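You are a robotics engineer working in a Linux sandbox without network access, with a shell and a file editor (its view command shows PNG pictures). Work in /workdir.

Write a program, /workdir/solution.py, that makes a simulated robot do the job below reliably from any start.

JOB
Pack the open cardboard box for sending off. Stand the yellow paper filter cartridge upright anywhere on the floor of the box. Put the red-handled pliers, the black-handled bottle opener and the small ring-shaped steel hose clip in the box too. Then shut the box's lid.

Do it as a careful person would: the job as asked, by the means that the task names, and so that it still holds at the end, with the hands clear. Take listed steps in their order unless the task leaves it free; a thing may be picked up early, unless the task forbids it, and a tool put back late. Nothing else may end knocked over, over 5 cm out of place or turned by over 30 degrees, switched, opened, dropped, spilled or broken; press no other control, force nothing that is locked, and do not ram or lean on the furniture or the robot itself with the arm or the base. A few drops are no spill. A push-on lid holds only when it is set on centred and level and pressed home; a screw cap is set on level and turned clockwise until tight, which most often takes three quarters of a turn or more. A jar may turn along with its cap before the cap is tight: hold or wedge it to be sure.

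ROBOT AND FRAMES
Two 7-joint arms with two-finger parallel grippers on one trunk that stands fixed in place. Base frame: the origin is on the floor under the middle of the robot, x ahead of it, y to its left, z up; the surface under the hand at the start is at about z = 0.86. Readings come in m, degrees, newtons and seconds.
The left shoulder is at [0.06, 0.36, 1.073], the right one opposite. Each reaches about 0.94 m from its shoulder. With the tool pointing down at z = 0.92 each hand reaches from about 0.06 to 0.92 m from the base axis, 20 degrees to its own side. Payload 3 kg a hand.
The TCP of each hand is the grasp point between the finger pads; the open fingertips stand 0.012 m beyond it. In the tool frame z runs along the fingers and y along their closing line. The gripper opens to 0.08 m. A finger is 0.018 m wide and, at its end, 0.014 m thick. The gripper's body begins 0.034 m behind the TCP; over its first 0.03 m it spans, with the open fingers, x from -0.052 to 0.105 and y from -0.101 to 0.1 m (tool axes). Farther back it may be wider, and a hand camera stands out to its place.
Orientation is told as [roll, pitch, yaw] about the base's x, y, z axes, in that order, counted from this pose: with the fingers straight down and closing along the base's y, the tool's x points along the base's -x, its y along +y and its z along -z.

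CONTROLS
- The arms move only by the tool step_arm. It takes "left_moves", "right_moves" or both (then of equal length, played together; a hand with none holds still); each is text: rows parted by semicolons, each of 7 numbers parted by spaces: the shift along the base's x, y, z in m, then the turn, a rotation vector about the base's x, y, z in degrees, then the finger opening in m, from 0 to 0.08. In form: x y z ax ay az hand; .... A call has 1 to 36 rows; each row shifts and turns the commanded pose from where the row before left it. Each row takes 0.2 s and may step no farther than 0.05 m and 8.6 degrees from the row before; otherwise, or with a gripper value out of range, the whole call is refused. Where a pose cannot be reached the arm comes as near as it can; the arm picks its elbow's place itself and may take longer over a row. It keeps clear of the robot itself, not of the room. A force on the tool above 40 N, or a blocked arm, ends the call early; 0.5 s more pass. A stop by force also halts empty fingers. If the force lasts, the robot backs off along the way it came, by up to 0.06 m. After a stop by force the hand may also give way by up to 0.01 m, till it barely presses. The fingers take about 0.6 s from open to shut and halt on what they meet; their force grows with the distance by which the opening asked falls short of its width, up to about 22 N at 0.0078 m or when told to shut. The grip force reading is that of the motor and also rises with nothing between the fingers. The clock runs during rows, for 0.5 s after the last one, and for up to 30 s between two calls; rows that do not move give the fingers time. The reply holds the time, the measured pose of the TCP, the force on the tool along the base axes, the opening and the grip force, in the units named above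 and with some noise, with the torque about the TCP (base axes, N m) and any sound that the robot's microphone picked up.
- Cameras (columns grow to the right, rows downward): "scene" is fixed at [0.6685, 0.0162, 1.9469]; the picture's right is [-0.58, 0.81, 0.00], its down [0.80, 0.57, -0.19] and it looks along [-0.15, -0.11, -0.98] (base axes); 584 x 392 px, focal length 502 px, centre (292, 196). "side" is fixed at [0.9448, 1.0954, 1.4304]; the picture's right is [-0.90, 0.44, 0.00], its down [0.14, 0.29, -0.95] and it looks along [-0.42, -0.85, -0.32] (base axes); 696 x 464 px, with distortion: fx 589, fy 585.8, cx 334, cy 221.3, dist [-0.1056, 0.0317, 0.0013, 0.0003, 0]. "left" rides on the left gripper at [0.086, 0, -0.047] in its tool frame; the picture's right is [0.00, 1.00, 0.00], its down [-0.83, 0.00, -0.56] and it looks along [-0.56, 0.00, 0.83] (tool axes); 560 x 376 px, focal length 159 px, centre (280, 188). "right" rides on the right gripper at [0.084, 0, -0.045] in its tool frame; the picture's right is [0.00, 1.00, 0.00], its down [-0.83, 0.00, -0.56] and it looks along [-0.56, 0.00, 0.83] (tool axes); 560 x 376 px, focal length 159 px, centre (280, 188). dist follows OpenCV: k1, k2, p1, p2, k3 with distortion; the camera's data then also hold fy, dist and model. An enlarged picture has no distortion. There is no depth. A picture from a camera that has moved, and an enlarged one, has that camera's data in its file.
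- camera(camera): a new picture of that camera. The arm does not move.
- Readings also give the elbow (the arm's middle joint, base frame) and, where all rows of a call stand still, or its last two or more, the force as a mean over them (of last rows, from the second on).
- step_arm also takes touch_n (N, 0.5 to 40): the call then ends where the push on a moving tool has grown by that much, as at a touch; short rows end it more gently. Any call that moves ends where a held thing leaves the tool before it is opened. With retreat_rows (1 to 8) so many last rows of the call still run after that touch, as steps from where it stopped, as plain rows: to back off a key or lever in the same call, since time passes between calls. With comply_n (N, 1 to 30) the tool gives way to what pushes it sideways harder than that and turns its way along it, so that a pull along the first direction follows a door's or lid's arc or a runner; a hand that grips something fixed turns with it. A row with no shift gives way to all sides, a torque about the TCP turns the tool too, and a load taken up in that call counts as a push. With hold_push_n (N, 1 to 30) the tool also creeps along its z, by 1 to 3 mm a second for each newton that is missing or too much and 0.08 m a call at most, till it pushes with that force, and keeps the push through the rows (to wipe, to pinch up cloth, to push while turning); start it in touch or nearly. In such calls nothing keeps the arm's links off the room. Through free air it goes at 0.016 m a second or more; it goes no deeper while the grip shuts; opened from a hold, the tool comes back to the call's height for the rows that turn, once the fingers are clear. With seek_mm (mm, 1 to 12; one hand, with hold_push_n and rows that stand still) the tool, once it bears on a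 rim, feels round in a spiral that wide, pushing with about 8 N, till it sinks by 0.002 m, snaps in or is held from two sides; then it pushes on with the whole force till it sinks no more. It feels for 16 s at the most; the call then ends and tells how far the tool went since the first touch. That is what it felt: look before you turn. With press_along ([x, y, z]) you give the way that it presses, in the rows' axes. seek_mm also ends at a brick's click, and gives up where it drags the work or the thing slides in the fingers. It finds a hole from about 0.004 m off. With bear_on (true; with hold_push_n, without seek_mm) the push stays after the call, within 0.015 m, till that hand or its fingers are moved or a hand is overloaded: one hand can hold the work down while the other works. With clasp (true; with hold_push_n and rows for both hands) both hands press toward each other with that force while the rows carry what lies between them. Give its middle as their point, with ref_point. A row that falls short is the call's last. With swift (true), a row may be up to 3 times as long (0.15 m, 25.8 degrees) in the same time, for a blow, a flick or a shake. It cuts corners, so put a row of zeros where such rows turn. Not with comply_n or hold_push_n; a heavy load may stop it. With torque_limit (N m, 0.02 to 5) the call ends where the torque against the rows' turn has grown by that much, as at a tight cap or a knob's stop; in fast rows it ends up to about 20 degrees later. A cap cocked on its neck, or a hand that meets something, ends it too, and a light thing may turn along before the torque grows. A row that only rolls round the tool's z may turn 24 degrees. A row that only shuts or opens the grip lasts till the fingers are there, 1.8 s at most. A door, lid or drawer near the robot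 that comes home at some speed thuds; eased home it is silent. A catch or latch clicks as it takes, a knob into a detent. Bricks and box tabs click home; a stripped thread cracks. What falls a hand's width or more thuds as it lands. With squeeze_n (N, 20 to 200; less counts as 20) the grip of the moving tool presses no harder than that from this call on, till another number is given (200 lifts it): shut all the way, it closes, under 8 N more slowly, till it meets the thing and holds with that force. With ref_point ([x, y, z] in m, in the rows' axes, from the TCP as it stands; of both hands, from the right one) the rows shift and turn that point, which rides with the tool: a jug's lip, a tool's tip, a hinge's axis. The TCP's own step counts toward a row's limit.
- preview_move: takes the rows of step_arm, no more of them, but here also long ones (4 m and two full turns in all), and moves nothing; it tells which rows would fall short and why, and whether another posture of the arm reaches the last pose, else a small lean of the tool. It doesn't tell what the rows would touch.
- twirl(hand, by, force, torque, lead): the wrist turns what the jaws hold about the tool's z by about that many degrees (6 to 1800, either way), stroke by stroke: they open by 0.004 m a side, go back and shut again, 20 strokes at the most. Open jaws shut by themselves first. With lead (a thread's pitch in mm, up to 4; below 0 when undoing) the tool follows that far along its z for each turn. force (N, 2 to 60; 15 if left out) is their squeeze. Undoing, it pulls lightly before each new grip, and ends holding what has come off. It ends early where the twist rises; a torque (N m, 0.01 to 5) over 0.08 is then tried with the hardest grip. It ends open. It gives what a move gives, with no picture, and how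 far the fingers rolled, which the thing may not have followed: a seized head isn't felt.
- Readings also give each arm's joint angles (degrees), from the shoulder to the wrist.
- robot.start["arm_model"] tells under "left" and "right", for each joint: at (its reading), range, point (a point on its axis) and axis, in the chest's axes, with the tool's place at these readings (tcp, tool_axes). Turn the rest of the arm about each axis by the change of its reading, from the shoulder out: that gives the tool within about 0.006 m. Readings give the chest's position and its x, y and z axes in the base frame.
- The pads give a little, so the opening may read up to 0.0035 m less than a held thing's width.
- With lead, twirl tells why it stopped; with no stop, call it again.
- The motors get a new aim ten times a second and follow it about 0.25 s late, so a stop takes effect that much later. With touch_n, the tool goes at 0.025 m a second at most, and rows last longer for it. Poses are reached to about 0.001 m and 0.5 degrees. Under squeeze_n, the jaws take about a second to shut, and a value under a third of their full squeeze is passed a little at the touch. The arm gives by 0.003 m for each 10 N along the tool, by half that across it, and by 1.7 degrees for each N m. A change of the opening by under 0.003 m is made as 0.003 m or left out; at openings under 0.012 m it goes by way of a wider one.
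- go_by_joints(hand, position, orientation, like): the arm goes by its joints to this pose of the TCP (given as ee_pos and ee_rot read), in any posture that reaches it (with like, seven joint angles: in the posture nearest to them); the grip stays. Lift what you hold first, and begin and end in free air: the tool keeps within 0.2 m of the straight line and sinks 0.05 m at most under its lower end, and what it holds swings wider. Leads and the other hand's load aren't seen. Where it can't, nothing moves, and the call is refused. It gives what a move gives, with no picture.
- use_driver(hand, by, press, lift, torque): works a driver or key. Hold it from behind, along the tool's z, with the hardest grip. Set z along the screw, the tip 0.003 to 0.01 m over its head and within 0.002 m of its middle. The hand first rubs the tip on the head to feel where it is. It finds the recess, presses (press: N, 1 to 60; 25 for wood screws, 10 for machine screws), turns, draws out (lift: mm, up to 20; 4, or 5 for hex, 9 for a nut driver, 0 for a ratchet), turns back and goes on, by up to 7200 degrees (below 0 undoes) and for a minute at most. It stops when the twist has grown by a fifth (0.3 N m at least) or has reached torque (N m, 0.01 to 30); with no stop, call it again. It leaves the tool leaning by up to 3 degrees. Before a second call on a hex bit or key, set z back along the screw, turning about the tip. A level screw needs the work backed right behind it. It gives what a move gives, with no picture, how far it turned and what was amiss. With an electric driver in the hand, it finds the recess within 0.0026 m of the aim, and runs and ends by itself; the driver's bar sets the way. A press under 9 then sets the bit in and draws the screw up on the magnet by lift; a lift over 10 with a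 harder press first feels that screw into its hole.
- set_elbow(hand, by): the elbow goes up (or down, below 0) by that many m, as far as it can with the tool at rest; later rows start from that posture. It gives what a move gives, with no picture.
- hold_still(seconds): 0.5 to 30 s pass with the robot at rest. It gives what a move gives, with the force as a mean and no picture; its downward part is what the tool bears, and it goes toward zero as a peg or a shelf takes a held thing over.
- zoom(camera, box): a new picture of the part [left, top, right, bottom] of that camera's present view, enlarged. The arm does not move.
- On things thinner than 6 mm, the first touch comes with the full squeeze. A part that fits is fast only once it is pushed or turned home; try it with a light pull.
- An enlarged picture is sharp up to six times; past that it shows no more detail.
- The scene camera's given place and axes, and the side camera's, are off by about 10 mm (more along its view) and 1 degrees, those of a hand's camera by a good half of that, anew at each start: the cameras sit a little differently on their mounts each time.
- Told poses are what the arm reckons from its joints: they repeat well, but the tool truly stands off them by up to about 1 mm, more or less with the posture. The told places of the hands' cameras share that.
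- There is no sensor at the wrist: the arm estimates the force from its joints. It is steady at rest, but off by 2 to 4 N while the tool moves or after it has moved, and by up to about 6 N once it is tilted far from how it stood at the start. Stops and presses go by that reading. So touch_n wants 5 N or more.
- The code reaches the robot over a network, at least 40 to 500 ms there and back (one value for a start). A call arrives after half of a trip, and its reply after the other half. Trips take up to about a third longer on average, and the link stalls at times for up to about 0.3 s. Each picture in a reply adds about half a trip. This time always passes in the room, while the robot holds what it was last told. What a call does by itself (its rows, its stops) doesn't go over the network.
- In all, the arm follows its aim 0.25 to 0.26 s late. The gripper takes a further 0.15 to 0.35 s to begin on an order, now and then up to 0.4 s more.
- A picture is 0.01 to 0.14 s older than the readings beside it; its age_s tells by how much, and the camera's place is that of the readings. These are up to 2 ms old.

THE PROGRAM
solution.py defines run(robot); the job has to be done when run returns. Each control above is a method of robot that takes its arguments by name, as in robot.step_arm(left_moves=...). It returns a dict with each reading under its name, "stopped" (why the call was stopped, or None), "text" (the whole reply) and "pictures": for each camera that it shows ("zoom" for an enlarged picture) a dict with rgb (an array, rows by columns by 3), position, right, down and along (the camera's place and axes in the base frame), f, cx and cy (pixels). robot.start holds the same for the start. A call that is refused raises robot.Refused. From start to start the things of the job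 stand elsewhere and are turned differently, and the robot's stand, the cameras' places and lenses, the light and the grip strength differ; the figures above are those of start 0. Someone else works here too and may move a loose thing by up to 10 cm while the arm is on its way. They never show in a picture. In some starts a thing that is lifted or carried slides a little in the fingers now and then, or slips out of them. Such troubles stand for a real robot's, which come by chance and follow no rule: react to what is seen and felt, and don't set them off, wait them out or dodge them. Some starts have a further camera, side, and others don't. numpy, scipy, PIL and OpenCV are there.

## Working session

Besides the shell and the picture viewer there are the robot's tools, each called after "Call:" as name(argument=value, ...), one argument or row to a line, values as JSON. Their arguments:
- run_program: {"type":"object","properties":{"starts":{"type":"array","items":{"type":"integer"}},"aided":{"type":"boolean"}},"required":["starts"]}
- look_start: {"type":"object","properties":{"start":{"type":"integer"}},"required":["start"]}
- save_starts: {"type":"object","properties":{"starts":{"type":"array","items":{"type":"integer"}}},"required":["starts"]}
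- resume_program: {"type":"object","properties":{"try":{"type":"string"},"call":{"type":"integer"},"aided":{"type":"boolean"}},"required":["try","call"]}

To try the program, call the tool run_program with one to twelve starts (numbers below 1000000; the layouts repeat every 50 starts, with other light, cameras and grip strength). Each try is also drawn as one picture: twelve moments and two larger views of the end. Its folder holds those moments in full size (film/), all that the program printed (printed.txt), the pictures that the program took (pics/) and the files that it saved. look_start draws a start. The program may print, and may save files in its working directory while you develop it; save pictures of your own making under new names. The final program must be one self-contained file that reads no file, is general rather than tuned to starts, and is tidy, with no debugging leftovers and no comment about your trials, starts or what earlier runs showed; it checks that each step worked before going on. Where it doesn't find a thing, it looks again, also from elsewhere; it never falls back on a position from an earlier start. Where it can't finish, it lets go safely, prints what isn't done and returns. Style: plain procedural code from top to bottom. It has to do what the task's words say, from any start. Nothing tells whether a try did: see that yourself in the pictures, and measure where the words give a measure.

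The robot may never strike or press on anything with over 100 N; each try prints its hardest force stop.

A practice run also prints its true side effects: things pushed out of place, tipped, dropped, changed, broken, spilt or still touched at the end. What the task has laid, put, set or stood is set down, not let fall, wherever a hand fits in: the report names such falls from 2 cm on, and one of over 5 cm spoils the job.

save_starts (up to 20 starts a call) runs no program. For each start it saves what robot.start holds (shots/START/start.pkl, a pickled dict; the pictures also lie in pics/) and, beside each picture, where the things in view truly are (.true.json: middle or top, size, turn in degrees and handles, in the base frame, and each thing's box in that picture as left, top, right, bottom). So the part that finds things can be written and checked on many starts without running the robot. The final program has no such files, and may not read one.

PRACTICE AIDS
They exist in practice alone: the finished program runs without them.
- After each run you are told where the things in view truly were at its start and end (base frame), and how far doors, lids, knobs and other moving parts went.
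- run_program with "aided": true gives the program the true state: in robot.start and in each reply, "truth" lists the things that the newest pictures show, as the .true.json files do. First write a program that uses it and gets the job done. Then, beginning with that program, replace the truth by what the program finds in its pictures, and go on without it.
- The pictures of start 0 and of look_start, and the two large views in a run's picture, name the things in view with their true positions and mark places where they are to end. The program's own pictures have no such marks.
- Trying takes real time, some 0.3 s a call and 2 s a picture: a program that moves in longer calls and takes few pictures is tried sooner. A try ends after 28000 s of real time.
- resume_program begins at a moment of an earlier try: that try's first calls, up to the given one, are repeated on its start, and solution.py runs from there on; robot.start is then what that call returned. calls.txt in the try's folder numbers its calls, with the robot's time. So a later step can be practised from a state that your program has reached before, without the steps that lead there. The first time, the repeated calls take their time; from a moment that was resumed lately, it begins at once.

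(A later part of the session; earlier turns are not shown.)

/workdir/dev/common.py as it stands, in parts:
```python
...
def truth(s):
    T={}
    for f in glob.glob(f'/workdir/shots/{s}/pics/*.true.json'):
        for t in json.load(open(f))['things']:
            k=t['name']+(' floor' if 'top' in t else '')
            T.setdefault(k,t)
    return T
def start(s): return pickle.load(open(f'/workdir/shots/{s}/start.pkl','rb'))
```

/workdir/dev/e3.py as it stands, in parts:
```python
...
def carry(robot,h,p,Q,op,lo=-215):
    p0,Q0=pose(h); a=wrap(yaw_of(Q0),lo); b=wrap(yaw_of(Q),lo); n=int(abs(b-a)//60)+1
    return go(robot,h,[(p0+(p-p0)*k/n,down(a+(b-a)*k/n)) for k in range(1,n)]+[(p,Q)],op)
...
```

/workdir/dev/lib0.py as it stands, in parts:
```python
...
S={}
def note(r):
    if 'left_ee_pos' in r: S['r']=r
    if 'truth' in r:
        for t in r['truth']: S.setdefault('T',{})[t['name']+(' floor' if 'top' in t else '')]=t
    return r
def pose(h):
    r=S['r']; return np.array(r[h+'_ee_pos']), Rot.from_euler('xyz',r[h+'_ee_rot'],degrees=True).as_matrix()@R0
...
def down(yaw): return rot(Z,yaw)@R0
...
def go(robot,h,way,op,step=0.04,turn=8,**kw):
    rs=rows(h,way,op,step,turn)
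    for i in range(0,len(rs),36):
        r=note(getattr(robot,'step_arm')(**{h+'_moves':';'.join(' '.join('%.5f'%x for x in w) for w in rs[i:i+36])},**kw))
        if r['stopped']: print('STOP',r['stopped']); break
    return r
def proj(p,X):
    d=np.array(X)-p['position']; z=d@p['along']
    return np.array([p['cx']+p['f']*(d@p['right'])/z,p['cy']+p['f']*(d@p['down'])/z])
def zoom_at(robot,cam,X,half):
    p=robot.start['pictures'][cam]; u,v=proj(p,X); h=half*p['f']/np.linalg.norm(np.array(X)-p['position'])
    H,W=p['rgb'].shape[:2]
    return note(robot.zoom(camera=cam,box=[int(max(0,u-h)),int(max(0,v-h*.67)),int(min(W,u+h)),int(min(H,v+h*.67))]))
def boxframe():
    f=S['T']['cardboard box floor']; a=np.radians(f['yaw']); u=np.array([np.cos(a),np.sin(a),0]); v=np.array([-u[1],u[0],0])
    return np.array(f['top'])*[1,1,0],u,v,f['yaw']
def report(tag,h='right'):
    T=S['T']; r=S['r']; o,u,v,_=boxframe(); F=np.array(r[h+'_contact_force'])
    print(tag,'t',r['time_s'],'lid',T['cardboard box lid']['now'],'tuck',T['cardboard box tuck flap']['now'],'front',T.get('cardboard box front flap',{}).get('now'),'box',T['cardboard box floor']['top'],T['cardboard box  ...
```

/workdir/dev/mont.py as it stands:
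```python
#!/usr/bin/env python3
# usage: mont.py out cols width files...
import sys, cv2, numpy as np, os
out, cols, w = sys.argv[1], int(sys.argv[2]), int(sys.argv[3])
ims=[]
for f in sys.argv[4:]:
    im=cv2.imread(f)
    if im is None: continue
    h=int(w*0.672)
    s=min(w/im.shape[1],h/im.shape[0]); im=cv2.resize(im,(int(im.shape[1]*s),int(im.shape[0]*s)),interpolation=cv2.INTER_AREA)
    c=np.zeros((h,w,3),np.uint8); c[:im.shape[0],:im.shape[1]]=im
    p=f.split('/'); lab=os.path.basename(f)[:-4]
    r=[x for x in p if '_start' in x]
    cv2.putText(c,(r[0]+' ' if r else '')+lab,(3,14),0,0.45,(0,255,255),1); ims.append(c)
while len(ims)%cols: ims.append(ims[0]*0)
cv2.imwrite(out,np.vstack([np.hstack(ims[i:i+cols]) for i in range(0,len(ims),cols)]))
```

```bash
cd /workdir; head -15 runs/006_start2/printed.txt; ls runs/006_start2/pics | grep png | tr '\n' ' '; dev/mont.py dev/m.png 3 560 $(ls runs/006_start2/pics/*zoom.png) $(ls runs/006_start2/pics/*left.png | sed -n '2,5p')
```

```text
   new filter element uv [0.251 0.08  0.885] yaw -58.0 tilt 0 [0.86, 0.91] op 0.074 0.1 F [-0.37, 0.11, 0.81] [-0.02, -0.04, 0.08] box [0.576, -0.176, 0.862] 130.1
   new filter element uv [0.251 0.08  0.885] yaw -58.0 tilt 0 [0.86, 0.91] op 0.0437 23.3 F None [0.13, 0.04, 0.14] box [0.576, -0.176, 0.862] 130.1
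   new filter element uv [0.25  0.081 1.102] yaw -57.0 tilt 0 [1.077, 1.127] op 0.0437 23.4 F [0.96, -1.47, -2.26] [0.09, 0.15, 0.17] box [0.576, -0.176, 0.862] 130.1
184.0 [-0.00029013  0.00056321  0.2135    ] [18.7, 23.7, 32.1, 82.8, -12.6, 76.9, -124.7]
   new filter element uv [0.069 0.03  0.888] yaw 90.0 tilt 0 [0.863, 0.913] op 0.0436 23.2 F None [0.07, -0.02, 0.06] box [0.576, -0.176, 0.862] 131.2
[ 9.87466988e-06 -3.67893059e-05  0.00000000e+00]
   new filter element uv [0.069 0.03  0.887] yaw 90.0 tilt 0 [0.862, 0.912] op 0.0516 0.0 F None [-0.28, 0.0, 0.07] box [0.576, -0.174, 0.862] 131.8
   pliers uv [0.476 0.047 0.868] yaw 128.0 tilt 1 [0.858, 0.877] op 0.0546 0.1 F [-0.14, -1.62, -0.53] [-0.12, 0.07, 0.13] box [0.576, -0.174, 0.862] 131.8
   pliers uv [0.4   0.03  0.868] yaw 151.0 tilt 1 [0.858, 0.877] op 0.0 16.4 F None [-0.01, 0.18, 0.06] box [0.576, -0.174, 0.862] 131.8
   pliers uv [0.4   0.03  0.868] yaw 151.0 tilt 1 [0.858, 0.877] op 0.0 17.3 F [-0.34, -2.32, -4.08] [0.19, 0.04, -0.02] box [0.576, -0.174, 0.862] 131.8
252.0 [1.48722431e-04 4.77885643e-04 2.27900000e-01] [21.4, 37.6, 33.6, 62.4, -20.2, 85.3, -57.4]
   pliers uv [0.4   0.03  0.868] yaw 151.0 tilt 1 [0.858, 0.877] op 0.0 17.1 F None [-0.11, -0.1, 0.15] box [0.576, -0.174, 0.862] 131.8
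[6.48722431e-04 7.78856434e-05 2.00000000e-04]
   pliers uv [0.4   0.03  0.868] yaw 151.0 tilt 1 [0.858, 0.877] op 0.0081 0.1 F None [0.29, -0.03, 0.11] box [0.576, -0.174, 0.862] 131.8
   bottle opener uv [ 0.301 -0.105  0.872] yaw 43.0 tilt 0 [0.86, 0.883] op 0.0502 0.1 F [-1.75, -0.9, 0.13] [0.03, -0.19, 0.04] box [0.576, -0.174, 0.862] 131.8
000_left.png 000_right.png 000_scene.png 000_side.png 005_left.png 012_left.png 017_zoom.png 022_left.png 026_left.png 033_left.png 038_zoom.png 042_left.png 046_left.png 054_left.png 059_zoom.png 063_left.png 067_left.png 074_left.png 079_zoom.png 082_left.png 085_zoom.png 
```

View /workdir/dev/m.png

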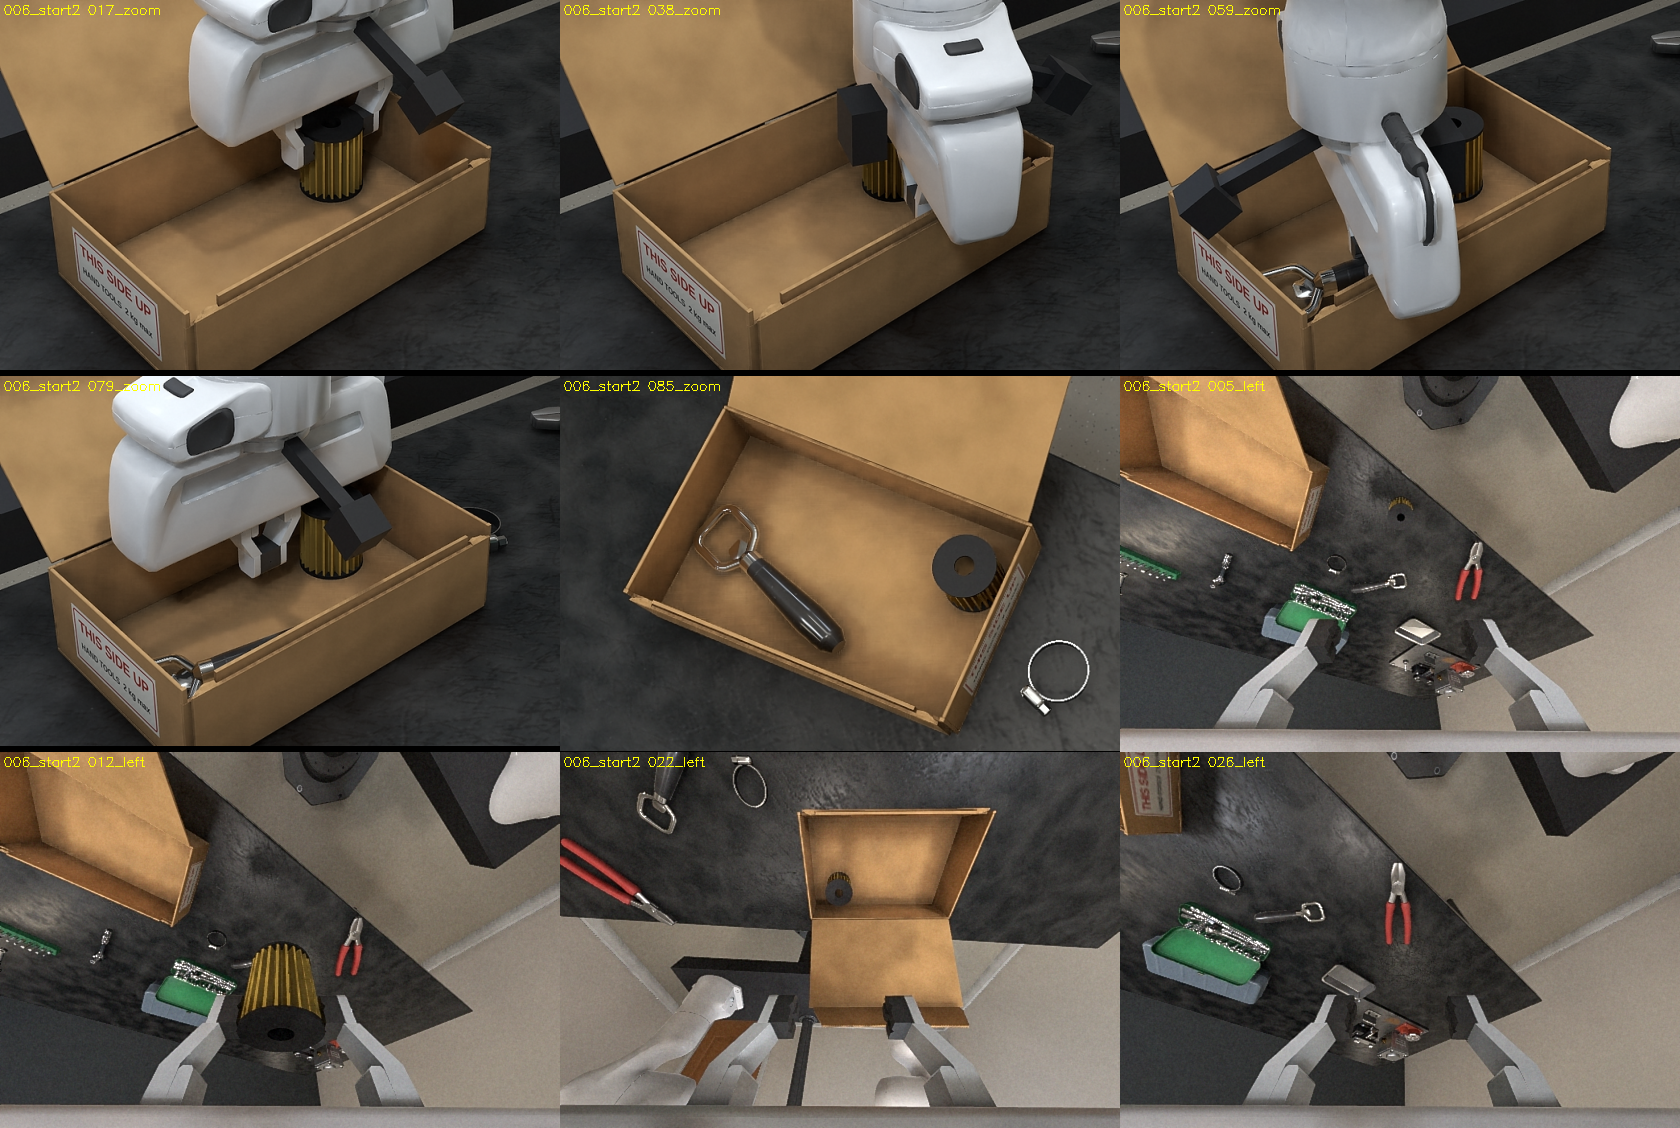

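```bash
cd /workdir; sed -n '44,56p' runs/006_start2/calls.txt | tr '\n' ';'; cat > dev/e4.py <<'E'
def run(robot):
    note(robot.start)
    p,R=pose('left')
    go(robot,'left',[([0.4,0.5,1.25],down(0))],0.08)
    r=note(robot.camera(camera='side')); robot.start['pictures']['side']=r['pictures']['side']; note(robot.camera(camera='scene'))
    o,u,v,yaw=boxframe()
    hinge=o+0.0714*v+0.924*Z
    def lidpt(a,r,n):
        a=np.radians(a); return hinge+r*(-v*np.cos(a)+Z*np.sin(a))+n*(v*np.sin(a)+Z*np.cos(a))
    D=down(np.degrees(np.arctan2(-v[1],-v[0])))
    go(robot,'right',[(np.array([0.4,-0.2,1.2]),D)],0.0)
    # vertical fingers, side face on the lid's top corner
    def at(a):
        c=lidpt(a,0.139,0.0015)
        return c+0.0095*v+(0.012-0.009)*Z,D
    q,Q=at(140)
    go(robot,'right',[(q+0.1*Z,Q),(q,Q)],0.0); report('behind')
    for a0,a1 in [(140,128),(128,124),(124,118),(118,110),(110,100),(100,90),(90,80)]:
        go(robot,'right',[at(a) for a in np.linspace(a0,a1,6)[1:]],0.0,step=0.005); report('at %d'%a1)
    zoom_at(robot,'side',o+0.98*Z,0.2)
    def at2(a):
        return lidpt(a,0.125,0.0015)+0.0095*v+0.012*Z,D
    go(robot,'right',[(at(80)[0]+0.01*v,D),at2(80)]+[at2(a) for a in np.linspace(80,30,10)],0.0,step=0.005); report('at 30')
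    # fold the flap with the fingers' side, toward the hinge
    c=lidpt(30,0.139,0)
    q=c-0.055*v+0.012*Z-0.018*Z
    go(robot,'right',[(pose('right')[0]+0.03*Z,D),(q+0.06*Z,D),(q,D)],0.0,step=0.02); report('front')
    for k in range(8):
        q=q+0.005*v-0.001*Z
        go(robot,'right',[(q,D)],0.0,step=0.002); report('fold %d'%k)
    zoom_at(robot,'side',o+0.96*Z,0.17)
    go(robot,'right',[(q-0.02*v,D)],0.0,step=0.01); note(robot.hold_still(seconds=3)); report('off')
E
cat dev/lib0.py dev/e4.py > solution.py
```

```text
44 97.3 s step_arm;45 99.8 s step_arm;46 100.1 s camera;47 105.4 s step_arm;48 107.3 s hold_still;49 107.6 s camera;50 111.3 s step_arm;51 113.5 s step_arm;52 116.9 s step_arm;53 118.8 s hold_still;54 119.1 s camera;55 121.0 s step_arm;56 124.4 s step_arm;
```

Call:
resume_program(
  try="006_start2",
  call=46,
  aided=true,
)

```text
start 2: the program ran to its end; ended at 155 s after 26 calls; force stops 0; side effects: none; picture: runs/007_start2/film.png
truly, at the start (base frame, m): new filter element middle [0.479, 0.069, 0.885], turned 36.0 degrees; cardboard box top [0.576, -0.176, 0.862], turned 94.0 degrees; pliers middle [0.496, 0.298, 0.868], turned -138.0 degrees; bottle opener middle [0.66, 0.134, 0.872], turned 137.0 degrees; hose clip middle [0.668, 0.023, 0.866], turned 94.0 degrees; cardboard box lid middle [0.46, -0.185, 0.977], turned to 130.1 degrees (shut 0.0, open 170.0); cardboard box tuck flap middle [0.422, -0.19, 1.048], turned to 59.0 degrees (shut 0.0, open 100.0); cardboard box middle [0.576, -0.176, 0.891], turned 94.0 degrees; cardboard box front flap middle [0.649, -0.17, 0.89], turned to 0.0 degrees (shut 0.0, open 88.0)
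truly, at the end (base frame, m): new filter element middle [0.537, -0.109, 0.887], turned -176.0 degrees; cardboard box top [0.571, -0.177, 0.862], turned 94.0 degrees; pliers middle [0.518, 0.223, 0.868], turned -115.0 degrees; bottle opener middle [0.598, -0.222, 0.874], turned -106.0 degrees; hose clip middle [0.668, 0.023, 0.866], turned 94.0 degrees; cardboard box lid middle [0.566, -0.177, 0.945], turned to 17.8 degrees (shut 0.0, open 170.0); cardboard box tuck flap middle [0.641, -0.174, 0.95], turned to 77.3 degrees (shut 0.0, open 100.0); cardboard box front flap middle [0.644, -0.172, 0.89], turned to -0.0 degrees (shut 0.0, open 88.0); cardboard box middle [0.571, -0.177, 0.891], turned 94.0 degrees; bit ratchet middle [0.839, -0.185, 0.867], turned -6.0 degrees; short extension bar middle [0.793, -0.007, 0.867], turned 4.0 degrees; stubby extension bar middle [0.804, -0.012, 0.867], turned 102.0 degrees; bit ratchet drive socket middle [0.885, -0.19, 0.878], turned to 0.0 degrees (shut 0.0, open 360.0); 4.5 mm socket middle [0.821, -0.016, 0.873], turned -50.0 degrees; 5 mm socket middle [0.81, 0.004, 0.873], turned -110.0 degrees; 4 mm socket middle [0.821, -0.004, 0.873], turned -85.0 degrees
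truly, parts that move: cardboard box lid turns from 0 (shut) to 170 (open) degrees: 130.1 at the start, 17.8 to 133.3 on the way, 17.8 at the end; cardboard box tuck flap turns from 0 (shut) to 100 (open) degrees: 59 at the start, 59 to 77.3 on the way, 77.3 at the end; cardboard box front flap turns from 0 (shut) to 88 (open) degrees: 0 at the start, 0 to 0 on the way, -0 at the end; breaker bar head turns from 0 (shut) to 90 (open) degrees: -0 at the start, -0 to -0 on the way, -0 at the end; ratchet reversing dial turns from -25 (shut) to 25 (open) degrees: 25 at the start, 25 to 25 on the way, 25 at the end; bit ratchet drive socket turns from 0 (shut) to 360 (open) degrees: 0 at the start, 0 to 0 on the way, 0 at the end
behind t 112.5 lid 133.3 tuck 70.2 front 0.0 box [0.576, -0.177, 0.862] 94.0 F uvz [-0.7 -0.5 -0.9]  []
at 128 t 115.3 lid 129.6 tuck 70.2 front 0.0 box [0.578, -0.176, 0.862] 94.0 F uvz [-0.2  1.9 -1.7]  []
at 124 t 117.1 lid 125.9 tuck 70.2 front 0.0 box [0.579, -0.176, 0.862] 94.0 F uvz [-0.2  0.4 -1.9]  []
at 118 t 119.0 lid 120.1 tuck 70.2 front 0.0 box [0.58, -0.176, 0.862] 94.0 F uvz [-1.3  1.  -1.2]  []
at 110 t 120.9 lid 112.2 tuck 70.2 front 0.0 box [0.58, -0.176, 0.862] 94.0 F uvz [ 0.2  0.7 -1.1]  []
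at 100 t 122.9 lid 102.1 tuck 70.2 front 0.0 box [0.58, -0.176, 0.862] 94.0 F uvz [-0.6  1.2  0.6]  []
at 90 t 125.0 lid 91.8 tuck 70.2 front 0.0 box [0.58, -0.176, 0.862] 94.0 F uvz [-1.2  1.2 -1.6]  []
at 80 t 126.8 lid 81.5 tuck 70.2 front 0.0 box [0.58, -0.176, 0.862] 94.0 F uvz [ 0.2 -0.3 -0.4]  []
at 30 t 134.6 lid 31.3 tuck 70.2 front 0.0 box [0.58, -0.176, 0.862] 94.0 F uvz [-2.   1.4 -0.1]  []
front t 137.7 lid 31.3 tuck 70.2 front 0.0 box [0.58, -0.176, 0.862] 94.0 F uvz [ 0.3 -0.2  0.9]  []
fold 0 t 139.2 lid 31.3 tuck 70.2 front 0.0 box [0.58, -0.176, 0.862] 94.0 F uvz [ 0.5 -0.4 -0.1]  []
fold 1 t 140.6 lid 31.3 tuck 70.2 front 0.0 box [0.58, -0.176, 0.862] 94.0 F uvz [0.3 0.2 0. ]  []
fold 2 t 142.0 lid 31.3 tuck 73.0 front -0.0 box [0.58, -0.176, 0.862] 94.0 F uvz [ 0.2 -0.6  0. ]  []
fold 3 t 143.5 lid 30.1 tuck 77.2 front 0.0 box [0.58, -0.176, 0.862] 94.0 F uvz [-0.1 -0.3 -0.6]  []
fold 4 t 144.9 lid 25.5 tuck 77.2 front 0.0 box [0.58, -0.176, 0.862] 94.0 F uvz [-0.6  0.4  0.2]  []
fold 5 t 146.4 lid 19.3 tuck 77.3 front 0.0 box [0.58, -0.176, 0.862] 94.0 F uvz [-1.5 -0.8 -0.4]  []
fold 6 t 147.8 lid 18.5 tuck 77.3 front -0.0 box [0.575, -0.177, 0.862] 94.0 F uvz [-1.9 -1.3 -0.1]  []
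fold 7 t 149.3 lid 17.8 tuck 77.3 front -0.0 box [0.571, -0.177, 0.862] 94.0 F uvz [-1.4 -2.1 -0.4]  []
off t 154.9 lid 17.8 tuck 77.3 front -0.0 box [0.571, -0.177, 0.862] 94.0 F uvz [-1.3  0.4 -1.1]  []
```

```bash
cd /workdir; cat > dev/e5.py <<'E'
def run(robot):
    note(robot.start)
    p,R=pose('left')
    go(robot,'left',[([0.4,0.5,1.25],down(0))],0.08)
    r=note(robot.camera(camera='side')); robot.start['pictures']['side']=r['pictures']['side']; note(robot.camera(camera='scene'))
    def frame():
        global o,u,v,hinge
        o,u,v,yaw=boxframe(); hinge=o+0.0714*v+0.924*Z
    frame()
    def lidpt(a,r,n):
        a=np.radians(a); return hinge+r*(-v*np.cos(a)+Z*np.sin(a))+n*(v*np.sin(a)+Z*np.cos(a))
    D=down(np.degrees(np.arctan2(-v[1],-v[0])))
    go(robot,'right',[(np.array([0.4,-0.2,1.2]),D)],0.0)
    def at(a):
        c=lidpt(a,0.139,0.0015)
        return c+0.0095*v+(0.012-0.007)*Z,D
    q,Q=at(131); q=q+0.012*v
    go(robot,'right',[(q+0.1*Z,Q),(q,Q)],0.0); report('behind')
    go(robot,'right',[at(a) for a in np.linspace(131,99,8)],0.0,step=0.005); report('at 100')
    frame(); A=S['T']['cardboard box lid']['now']
    def tip(t):
        b=np.radians(A-t); return lidpt(A,0.139,0)+0.033*(-v*np.cos(b)+Z*np.sin(b))+0.0135*Z
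    q=pose('right')[0]
    go(robot,'right',[(q+0.005*v,D),(q+0.005*v+0.05*Z,D),(tip(59)+0.02*Z,D),(tip(59)+0.005*Z,D)],0.0,step=0.02); report('over')
    for t in [70,80,90,96,100,103,106]:
        go(robot,'right',[(tip(t),D)],0.0,step=0.003); report('fold %d'%t)
    zoom_at(robot,'side',o+1.0*Z,0.2)
    q=pose('right')[0]
    go(robot,'right',[(q+0.02*Z,D)],0.0); note(robot.hold_still(seconds=2)); report('off')
    frame(); A=S['T']['cardboard box lid']['now']
    q=at(A)[0]+0.012*v
    go(robot,'right',[(q+0.03*Z,D),(q,D)]+[at(a) for a in np.linspace(A,85,4)],0.0,step=0.008); report('85')
    def at2(a):
        return lidpt(a,0.125,0.0015)+0.009*v+0.012*Z,D
    go(robot,'right',[at2(a) for a in np.linspace(80,25,10)],0.0,step=0.008); report('at 25')
    for a in [18,15,13,11,8,5,2,0,-1]:
        go(robot,'right',[at2(a)],0.0,step=0.003); report('at %d'%a)
        if a in (15,11): zoom_at(robot,'side',o+0.92*Z-0.07*v,0.14)
    go(robot,'right',[(pose('right')[0]+0.15*Z,D)],0.0); note(robot.hold_still(seconds=5)); report('end')
    zoom_at(robot,'side',o+0.92*Z-0.03*v,0.15)
E
cat dev/lib0.py dev/e5.py > solution.py
```

```text
(no output)
```

Call:
resume_program(
  try="006_start2",
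  call=46,
  aided=true,
)

```text
start 2: the program ran to its end; ended at 165 s after 33 calls; force stops 0; side effects: none; picture: runs/008_start2/film.png
truly, at the start (base frame, m): new filter element middle [0.479, 0.069, 0.885], turned 36.0 degrees; cardboard box top [0.576, -0.176, 0.862], turned 94.0 degrees; pliers middle [0.496, 0.298, 0.868], turned -138.0 degrees; bottle opener middle [0.66, 0.134, 0.872], turned 137.0 degrees; hose clip middle [0.668, 0.023, 0.866], turned 94.0 degrees; cardboard box lid middle [0.46, -0.185, 0.977], turned to 130.1 degrees (shut 0.0, open 170.0); cardboard box tuck flap middle [0.422, -0.19, 1.048], turned to 59.0 degrees (shut 0.0, open 100.0); cardboard box middle [0.576, -0.176, 0.891], turned 94.0 degrees; cardboard box front flap middle [0.649, -0.17, 0.89], turned to 0.0 degrees (shut 0.0, open 88.0)
truly, at the end (base frame, m): new filter element middle [0.545, -0.109, 0.887], turned -176.0 degrees; cardboard box top [0.579, -0.176, 0.862], turned 94.0 degrees; pliers middle [0.518, 0.223, 0.868], turned -115.0 degrees; bottle opener middle [0.606, -0.221, 0.874], turned -106.0 degrees; hose clip middle [0.668, 0.023, 0.866], turned 94.0 degrees; cardboard box lid middle [0.577, -0.176, 0.924], turned to -0.0 degrees (shut 0.0, open 170.0); cardboard box tuck flap middle [0.644, -0.174, 0.905], turned to 100.0 degrees (shut 0.0, open 100.0); cardboard box front flap middle [0.652, -0.171, 0.89], turned to 0.0 degrees (shut 0.0, open 88.0); cardboard box middle [0.579, -0.176, 0.891], turned 94.0 degrees; bit ratchet middle [0.839, -0.185, 0.867], turned -6.0 degrees; short extension bar middle [0.793, -0.007, 0.867], turned 4.0 degrees; stubby extension bar middle [0.804, -0.012, 0.867],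 turned 102.0 degrees; 4.5 mm socket middle [0.821, -0.016, 0.873], turned -50.0 degrees; bit ratchet drive socket middle [0.885, -0.19, 0.878], turned to 0.0 degrees (shut 0.0, open 360.0); 5 mm socket middle [0.81, 0.004, 0.873], turned -110.0 degrees; 4 mm socket middle [0.821, -0.004, 0.873], turned -85.0 degrees
truly, parts that move: cardboard box lid turns from 0 (shut) to 170 (open) degrees: 130.1 at the start, -0 to 131.8 on the way, -0 at the end; cardboard box tuck flap turns from 0 (shut) to 100 (open) degrees: 59 at the start, 59 to 100 on the way, 100 at the end; cardboard box front flap turns from 0 (shut) to 88 (open) degrees: 0 at the start, 0 to 0 on the way, 0 at the end; bit ratchet drive socket turns from 0 (shut) to 360 (open) degrees: 0 at the start, 0 to 0 on the way, 0 at the end
behind t 112.2 lid 131.8 tuck 63.9 front 0.0 box [0.576, -0.177, 0.862] 94.0 F uvz [-1.4 -0.3 -0.8]  []
at 100 t 117.9 lid 101.1 tuck 63.9 front 0.0 box [0.58, -0.176, 0.862] 94.0 F uvz [-0.8 -0.6 -0.5]  []
over t 120.2 lid 101.1 tuck 63.9 front 0.0 box [0.58, -0.176, 0.862] 94.0 F uvz [-0.2  0.4 -0.3]  []
fold 70 t 121.8 lid 101.8 tuck 73.9 front 0.0 box [0.58, -0.176, 0.862] 94.0 F uvz [-0.9  1.  -0.9]  []
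fold 80 t 123.1 lid 102.0 tuck 83.9 front 0.0 box [0.58, -0.176, 0.862] 94.0 F uvz [ 0.   0.1 -0.9]  []
fold 90 t 124.4 lid 101.9 tuck 91.7 front -0.0 box [0.58, -0.176, 0.862] 94.0 F uvz [-1.5 -0.2 -0.7]  []
fold 96 t 125.6 lid 102.0 tuck 96.3 front -0.0 box [0.58, -0.176, 0.862] 94.0 F uvz [-2.1 -0.5 -1. ]  []
fold 100 t 126.7 lid 102.0 tuck 99.5 front 0.0 box [0.58, -0.176, 0.862] 94.0 F uvz [-1.4 -0.7 -0.6]  []
fold 103 t 127.8 lid 102.0 tuck 100.0 front 0.0 box [0.58, -0.176, 0.862] 94.0 F uvz [-1.5  0.   2.4]  []
fold 106 t 129.0 lid 102.0 tuck 100.0 front -0.0 box [0.58, -0.176, 0.862] 94.0 F uvz [-1.1 -0.6  8.5]  []
off t 133.4 lid 102.3 tuck 100.0 front -0.0 box [0.58, -0.176, 0.862] 94.0 F uvz [ 0.2 -0.6  0.5]  []
85 t 138.3 lid 85.1 tuck 100.0 front 0.0 box [0.58, -0.176, 0.862] 94.0 F uvz [-0.1  0.8  0.3]  []
at 25 t 143.1 lid 25.1 tuck 100.0 front 0.0 box [0.58, -0.176, 0.862] 94.0 F uvz [-0.8  0.5 -0.5]  []
at 18 t 145.2 lid 18.2 tuck 100.0 front -0.0 box [0.58, -0.176, 0.862] 94.0 F uvz [-1.1  0.7 -0.7]  []
at 15 t 146.6 lid 15.0 tuck 100.0 front 0.0 box [0.58, -0.176, 0.862] 94.0 F uvz [-1.1  0.1 -1. ]  []
at 13 t 148.4 lid 13.1 tuck 100.0 front -0.0 box [0.58, -0.176, 0.862] 94.0 F uvz [-0.5  0.  -0.3]  []
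at 11 t 149.6 lid 10.9 tuck 100.0 front -0.0 box [0.58, -0.176, 0.862] 94.0 F uvz [-1.1  0.1 -0.1]  []
at 8 t 151.6 lid 7.9 tuck 100.0 front 0.0 box [0.58, -0.176, 0.862] 94.0 F uvz [-0.6 -0.1 -0.3]  []
at 5 t 153.0 lid 5.4 tuck 100.0 front -0.0 box [0.58, -0.176, 0.862] 94.0 F uvz [-1.9 -0.4  0.3]  []
at 2 t 154.5 lid 2.0 tuck 100.0 front -0.0 box [0.58, -0.176, 0.862] 94.0 F uvz [-1.5 -0.7  0.6]  []
at 0 t 155.7 lid -0.0 tuck 100.0 front 0.0 box [0.58, -0.176, 0.862] 94.0 F uvz [-1.5 -2.   1.1]  ['heard: thud']
at -1 t 156.8 lid -0.0 tuck 100.0 front 0.0 box [0.58, -0.176, 0.862] 94.0 F uvz [-0.2 -2.9  3.9]  []
end t 164.2 lid -0.0 tuck 100.0 front 0.0 box [0.579, -0.176, 0.862] 94.0 F uvz [-0.6 -1.2  0.7]  []
```

```bash
cd /workdir
dev/mont.py dev/m.png 4 440 $(ls runs/008_start2/pics/*zoom.png | tail -4)
```

```text
(no output)
```

View /workdir/dev/m.png

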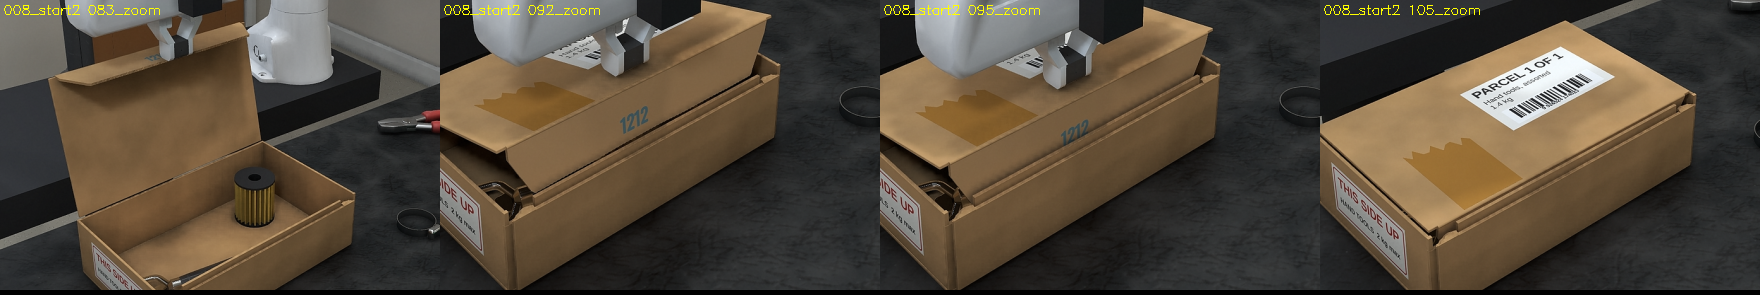

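```bash
cd /workdir; cat > dev/e6.py <<'E'
def tiles(robot,h,p,x0,x1,y0,y1,nx,ny,z=0.87):
    out=[]; H,W=p['rgb'].shape[:2]
    for i in range(nx):
        for j in range(ny):
            xs=x0+(x1-x0)*np.array([i,i+1])/nx; ys=y0+(y1-y0)*np.array([j,j+1])/ny
            q=np.array([proj(p,[x,y,z]) for x in xs for y in ys])
            a=np.clip(np.floor(q.min(0))-2,0,[W,H]); b=np.clip(np.ceil(q.max(0))+2,0,[W,H])
            out.append(robot.zoom(camera=h,box=[int(a[0]),int(a[1]),int(b[0]),int(b[1])])['pictures']['zoom'])
    return out
def run(robot):
    note(robot.start); D={'views':[],'hover':[],'truth':dict(S['T'])}
    def view(h,P,yaw,reg=None):
        go(robot,h,[(np.array(P),down(yaw))],0.08)
        p=note(robot.camera(camera=h))['pictures'][h]
        D['views'].append((h,p,tiles(robot,h,p,*reg) if reg else []))
    go(robot,'right',[([0.45,-0.55,1.27],down(0))],0.08)
    view('left',[0.55,0.40,1.27],0,(0.34,0.82,0.17,0.62,2,2))
    view('left',[0.55,0.02,1.27],0,(0.34,0.82,-0.22,0.23,2,2))
    view('left',[0.6,0.2,1.2],-90,(0.4,0.8,0.0,0.45,1,1))
    rs=np.random.RandomState(1)
    for n in ['new filter element','pliers','bottle opener','hose clip']:
        note(robot.camera(camera='scene'))
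        c=np.array(S['T'][n]['centre']); yaw=rs.uniform(-100,20)
        b=np.array(S['T']['cardboard box floor']['top'])
        zs=[1.12]+([1.0,0.95] if np.linalg.norm((c-b)[:2])>0.3 else [])
        for z in zs:
            if z==1.12: go(robot,'left',[(np.r_[c[:2],1.2],down(yaw))],0.08)
            go(robot,'left',[(np.r_[c[:2],max(z,c[2]+0.08)],down(yaw))],0.08)
            p=note(robot.camera(camera='left'))['pictures']['left']
            t=S['T'][n]; c=np.array(t['centre']); r=0.1 if n in('pliers','bottle opener') else 0.06
            D['hover'].append((n,t,p,tiles(robot,'left',p,c[0]-r,c[0]+r,c[1]-r,c[1]+r,1,1),pose('left')))
        go(robot,'left',[(np.r_[c[:2],1.2],down(yaw))],0.08)
    go(robot,'left',[([0.45,0.55,1.27],down(0))],0.08)
    view('right',[0.55,-0.42,1.27],0,(0.36,0.86,-0.55,0.05,1,1))
    view('right',[0.55,-0.02,1.27],0,(0.36,0.86,-0.5,0.3,1,2))
    view('right',[0.66,-0.2,1.24],90,(0.36,0.86,-0.45,0.15,1,1))
    D['end']=dict(S['T'])
    pickle.dump(D,open('data.pkl','wb'))
E
cat dev/lib0.py dev/e6.py > solution.py
```

```text
(no output)
```

Call:
run_program(
  starts=[3,6,9,58],
  aided=true,
)

```text
start 3: the program ran to its end; ended at 85 s after 75 calls; force stops 0; side effects: none; picture: runs/009_start3/film.png
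truly, at the start (base frame, m): new filter element middle [0.526, 0.067, 0.885], turned -114.0 degrees; cardboard box top [0.527, -0.339, 0.862], turned 149.0 degrees; pliers middle [0.544, 0.389, 0.868], turned 75.0 degrees; bottle opener middle [0.628, 0.289, 0.872], turned -85.0 degrees; hose clip middle [0.619, 0.151, 0.866], turned 108.0 degrees; cardboard box lid middle [0.468, -0.439, 0.977], turned to 130.1 degrees (shut 0.0, open 170.0); cardboard box tuck flap middle [0.45, -0.473, 1.048], turned to 59.0 degrees (shut 0.0, open 100.0); cardboard box middle [0.527, -0.339, 0.891], turned 149.0 degrees; cardboard box front flap middle [0.564, -0.276, 0.89], turned to 0.0 degrees (shut 0.0, open 88.0)
truly, at the end (base frame, m): new filter element middle [0.526, 0.067, 0.885], turned -114.0 degrees; cardboard box top [0.527, -0.339, 0.862], turned 149.0 degrees; pliers middle [0.544, 0.389, 0.868], turned 75.0 degrees; bottle opener middle [0.628, 0.289, 0.872], turned -85.0 degrees; hose clip middle [0.619, 0.151, 0.866], turned 108.0 degrees; cardboard box lid middle [0.468, -0.439, 0.977], turned to 130.1 degrees (shut 0.0, open 170.0); cardboard box front flap middle [0.564, -0.276, 0.89], turned to 0.0 degrees (shut 0.0, open 88.0); cardboard box tuck flap middle [0.45, -0.473, 1.048], turned to 59.0 degrees (shut 0.0, open 100.0); cardboard box middle [0.527, -0.339, 0.891], turned 149.0 degrees; bit ratchet middle [0.839, -0.135, 0.867], turned -6.0 degrees; bit ratchet drive socket middle [0.885, -0.14, 0.878], turned to 0.0 degrees (shut 0.0, open 360.0)
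truly, parts that move: cardboard box lid turns from 0 (shut) to 170 (open) degrees: 130.1 at the start, 130.1 to 130.1 on the way, 130.1 at the end; cardboard box tuck flap turns from 0 (shut) to 100 (open) degrees: 59 at the start, 59 to 59 on the way, 59 at the end; cardboard box front flap turns from 0 (shut) to 88 (open) degrees: 0 at the start, 0 to 0 on the way, 0 at the end; breaker bar head turns from 0 (shut) to 90 (open) degrees: -0 at the start, -0 to -0 on the way, -0 at the end; ratchet drive square turns from 0 (shut) to 360 (open) degrees: -0 at the start, -0 to -0 on the way, -0 at the end; bit ratchet drive socket turns from 0 (shut) to 360 (open) degrees: 0 at the start, 0 to 0 on the way, 0 at the end

start 6: the program ran to its end; ended at 62 s after 75 calls; force stops 0; side effects: none; picture: runs/009_start6/film.png
truly, at the start (base frame, m): new filter element middle [0.59, 0.073, 0.885], turned -155.0 degrees; cardboard box top [0.631, -0.296, 0.862], turned -104.0 degrees; pliers middle [0.497, 0.3, 0.868], turned -169.0 degrees; bottle opener middle [0.666, 0.143, 0.872], turned -85.0 degrees; hose clip middle [0.505, -0.019, 0.866], turned 171.0 degrees; cardboard box lid middle [0.744, -0.324, 0.977], turned to 130.1 degrees (shut 0.0, open 170.0); cardboard box tuck flap middle [0.782, -0.331, 1.048], turned to 59.0 degrees (shut 0.0, open 100.0); cardboard box front flap middle [0.56, -0.279, 0.89], turned to 0.0 degrees (shut 0.0, open 88.0); breaker bar middle [0.775, 0.096, 0.867], turned 89.0 degrees; breaker bar head middle [0.776, 0.161, 0.866], turned to -0.0 degrees (shut 0.0, open 90.0); long extension bar middle [0.785, 0.104, 0.866], turned -174.0 degrees; medium extension bar middle [0.795, 0.125, 0.866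], turned 163.0 degrees; ratchet middle [0.804, 0.119, 0.871], turned -89.0 degrees; socket tin middle [0.798, 0.1, 0.869], turned -90.0 degrees; short extension bar middle [0.793, 0.043, 0.867], turned 4.0 degrees; 11 mm socket middle [0.821, 0.136, 0.873], turned -55.0 degrees
truly, at the end (base frame, m): new filter element middle [0.59, 0.073, 0.885], turned -155.0 degrees; cardboard box top [0.631, -0.296, 0.862], turned -104.0 degrees; pliers middle [0.497, 0.3, 0.868], turned -169.0 degrees; bottle opener middle [0.666, 0.143, 0.872], turned -85.0 degrees; hose clip middle [0.505, -0.019, 0.866], turned 171.0 degrees; cardboard box lid middle [0.744, -0.324, 0.977], turned to 130.1 degrees (shut 0.0, open 170.0); cardboard box tuck flap middle [0.782, -0.331, 1.048], turned to 59.0 degrees (shut 0.0, open 100.0); cardboard box front flap middle [0.56, -0.279, 0.89], turned to 0.0 degrees (shut 0.0, open 88.0); cardboard box middle [0.631, -0.296, 0.891], turned -104.0 degrees; bit ratchet middle [0.839, -0.135, 0.867], turned -6.0 degrees; bit ratchet drive socket middle [0.885, -0.14, 0.878], turned to 0.0 degrees (shut 0.0, open 360.0)
truly, parts that move: cardboard box lid turns from 0 (shut) to 170 (open) degrees: 130.1 at the start, 130.1 to 130.1 on the way, 130.1 at the end; cardboard box tuck flap turns from 0 (shut) to 100 (open) degrees: 59 at the start, 59 to 59 on the way, 59 at the end; cardboard box front flap turns from 0 (shut) to 88 (open) degrees: 0 at the start, 0 to 0 on the way, 0 at the end; breaker bar head turns from 0 (shut) to 90 (open) degrees: -0 at the start, -0 to -0 on the way, -0 at the end; ratchet drive square turns from 0 (shut) to 360 (open) degrees: -0 at the start, -0 to -0 on the way, -0 at the end; socket tin lid turns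 from 0 (shut) to 129 (open) degrees: 129 at the start, 129 to 129 on the way, 129 at the end; bit ratchet drive socket turns from 0 (shut) to 360 (open) degrees: 0 at the start, 0 to 0 on the way, 0 at the end

start 9: the program ran to its end; ended at 66 s after 63 calls; force stops 0; side effects: none; picture: runs/009_start9/film.png
truly, at the start (base frame, m): new filter element middle [0.704, -0.096, 0.885], turned -176.0 degrees; cardboard box top [0.596, -0.276, 0.862], turned 15.0 degrees; pliers middle [0.65, 0.399, 0.868], turned 100.0 degrees; bottle opener middle [0.708, 0.133, 0.872], turned 169.0 degrees; hose clip middle [0.551, -0.118, 0.866], turned -7.0 degrees; cardboard box lid middle [0.567, -0.163, 0.977], turned to 130.1 degrees (shut 0.0, open 170.0); cardboard box tuck flap middle [0.555, -0.126, 1.048], turned to 59.0 degrees (shut 0.0, open 100.0); cardboard box front flap middle [0.614, -0.347, 0.89], turned to 0.0 degrees (shut 0.0, open 88.0); cardboard box middle [0.596, -0.276, 0.891], turned 15.0 degrees; breaker bar head middle [0.826, 0.112, 0.866], turned to -0.0 degrees (shut 0.0, open 90.0)
truly, at the end (base frame, m): new filter element middle [0.704, -0.096, 0.885], turned -176.0 degrees; cardboard box top [0.596, -0.276, 0.862], turned 15.0 degrees; pliers middle [0.65, 0.399, 0.868], turned 100.0 degrees; bottle opener middle [0.708, 0.133, 0.872], turned 169.0 degrees; hose clip middle [0.551, -0.118, 0.866], turned -7.0 degrees; cardboard box lid middle [0.567, -0.163, 0.977], turned to 130.1 degrees (shut 0.0, open 170.0); cardboard box tuck flap middle [0.555, -0.126, 1.048], turned to 59.0 degrees (shut 0.0, open 100.0); cardboard box middle [0.596, -0.276, 0.891], turned 15.0 degrees; cardboard box front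 flap middle [0.614, -0.347, 0.89], turned to 0.0 degrees (shut 0.0, open 88.0); bit ratchet middle [0.889, -0.185, 0.867], turned -6.0 degrees
truly, parts that move: cardboard box lid turns from 0 (shut) to 170 (open) degrees: 130.1 at the start, 130.1 to 130.1 on the way, 130.1 at the end; cardboard box tuck flap turns from 0 (shut) to 100 (open) degrees: 59 at the start, 59 to 59 on the way, 59 at the end; cardboard box front flap turns from 0 (shut) to 88 (open) degrees: 0 at the start, 0 to 0 on the way, 0 at the end; breaker bar head turns from 0 (shut) to 90 (open) degrees: -0 at the start, -0 to -0 on the way, -0 at the end; ratchet drive square turns from 0 (shut) to 360 (open) degrees: -0 at the start, -0 to -0 on the way, -0 at the end; ratchet reversing dial turns from -25 (shut) to 25 (open) degrees: 25 at the start, 25 to 25 on the way, 25 at the end; torque tester spindle turns from 0 (shut) to 12 (open) degrees: 0 at the start, 0 to 0 on the way, 0 at the end; torque tester memory knob turns from 0 (shut) to 272 (open) degrees: 0 at the start, 0 to 0 on the way, 0 at the end

start 58: the program ran to its end; ended at 56 s after 69 calls; force stops 0; side effects: none; picture: runs/009_start58/film.png
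truly, at the start (base frame, m): new filter element middle [0.505, 0.221, 0.885], turned 32.0 degrees; cardboard box top [0.568, -0.17, 0.862], turned 113.0 degrees; pliers middle [0.612, 0.441, 0.868], turned 64.0 degrees; bottle opener middle [0.665, 0.225, 0.872], turned -19.0 degrees; hose clip middle [0.594, 0.123, 0.866], turned -1.0 degrees; cardboard box lid middle [0.461, -0.216, 0.977], turned to 130.1 degrees (shut 0.0, open 170.0); cardboard box tuck flap middle [0.426, -0.233, 1.048], turned to 59.0 degrees (shut 0.0, open 100.0); cardboard box front flap middle [0.635, -0.141, 0.89], turned to 0.0 degrees (shut 0.0, open 88.0); breaker bar head middle [0.776, 0.211, 0.866], turned to -0.0 degrees (shut 0.0, open 90.0); cardboard box middle [0.568, -0.17, 0.891], turned 113.0 degrees; long extension bar middle [0.785, 0.154, 0.866], turned -174.0 degrees; breaker bar middle [0.775, 0.146, 0.867], turned 89.0 degrees; medium extension bar middle [0.795, 0.175, 0.866], turned 163.0 degrees; 13 mm socket middle [0.82, 0.22, 0.873], turned -82.0 degrees; ratchet middle [0.804, 0.169, 0.871], turned -89.0 degrees; 12 mm socket middle [0.821, 0.202, 0.873], turned -65.0 degrees
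truly, at the end (base frame, m): new filter element middle [0.505, 0.221, 0.885], turned 32.0 degrees; cardboard box top [0.568, -0.17, 0.862], turned 113.0 degrees; pliers middle [0.612, 0.441, 0.868], turned 64.0 degrees; bottle opener middle [0.665, 0.225, 0.872], turned -19.0 degrees; hose clip middle [0.594, 0.123, 0.866], turned -1.0 degrees; cardboard box lid middle [0.461, -0.216, 0.977], turned to 130.1 degrees (shut 0.0, open 170.0); cardboard box tuck flap middle [0.426, -0.233, 1.048], turned to 59.0 degrees (shut 0.0, open 100.0); cardboard box front flap middle [0.635, -0.141, 0.89], turned to 0.0 degrees (shut 0.0, open 88.0); cardboard box middle [0.568, -0.17, 0.891], turned 113.0 degrees; bit ratchet middle [0.839, -0.085, 0.867], turned -6.0 degrees; bit ratchet drive socket middle [0.885, -0.09, 0.878], turned to 0.0 degrees (shut 0.0, open 360.0); hex bit middle [0.922, -0.217, 0.875], turned -98.0 degrees
truly, parts that move: cardboard box lid turns from 0 (shut) to 170 (open) degrees: 130.1 at the start, 130.1 to 130.1 on the way, 130.1 at the end; cardboard box tuck flap turns from 0 (shut) to 100 (open) degrees: 59 at the start, 59 to 59 on the way, 59 at the end; cardboard box front flap turns from 0 (shut) to 88 (open) degrees: 0 at the start, 0 to 0 on the way, 0 at the end; breaker bar head turns from 0 (shut) to 90 (open) degrees: -0 at the start, -0 to -0 on the way, -0 at the end; ratchet drive square turns from 0 (shut) to 360 (open) degrees: -0 at the start, -0 to -0 on the way, -0 at the end; ratchet reversing dial turns from -25 (shut) to 25 (open) degrees: 25 at the start, 25 to 25 on the way, 25 at the end; torque tester spindle turns from 0 (shut) to 12 (open) degrees: 0 at the start, 0 to 0 on the way, 0 at the end; bit ratchet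 drive socket turns from 0 (shut) to 360 (open) degrees: 0 at the start, 0 to 0 on the way, 0 at the end
```

```bash
cd /workdir
cat > dev/v2.py <<'E'
import pickle, numpy as np, cv2
exec(open('/workdir/dev/lib0.py').read())
def ortho(ps,x0,x1,y0,y1,z,res):
    xs=np.arange(x0,x1,res); ys=np.arange(y0,y1,res)
    X=np.stack(np.broadcast_arrays(xs[:,None],ys[None,:],z),-1); out=np.zeros(X.shape,'u1')
    for p in ps:
        d=X-p['position']; zz=d@p['along']; u=(p['cx']-.5+p['f']*(d@p['right'])/zz).astype('f4'); v=(p['cy']-.5+p['f']*(d@p['down'])/zz).astype('f4')
        m=(u>0)&(v>0)&(u<p['rgb'].shape[1]-1)&(v<p['rgb'].shape[0]-1)
        out[m]=cv2.remap(p['rgb'][:,:,::-1].copy(),u,v,cv2.INTER_LINEAR)[m]
    return out
rows=[]
for s in [3,6,9,58]:
    D=pickle.load(open(f'/workdir/runs/009_start{s}/data.pkl','rb'))
    rows.append(ortho(D['views'][0][2]+D['views'][1][2],0.34,0.82,-0.22,0.62,0.87,0.001))
print([(p['rgb'].shape,p['f']) for p in D['views'][0][2]])
im=np.vstack([np.hstack(rows[:2]),np.hstack(rows[2:])])
cv2.imwrite('/workdir/dev/m.png',(255*(im/255)**.75).astype('u1'))
E
python3 dev/v2.py
```

```text
[((376, 560, 3), 445.1), ((376, 560, 3), 445.1), ((376, 560, 3), 805.9), ((376, 560, 3), 805.9)]
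```

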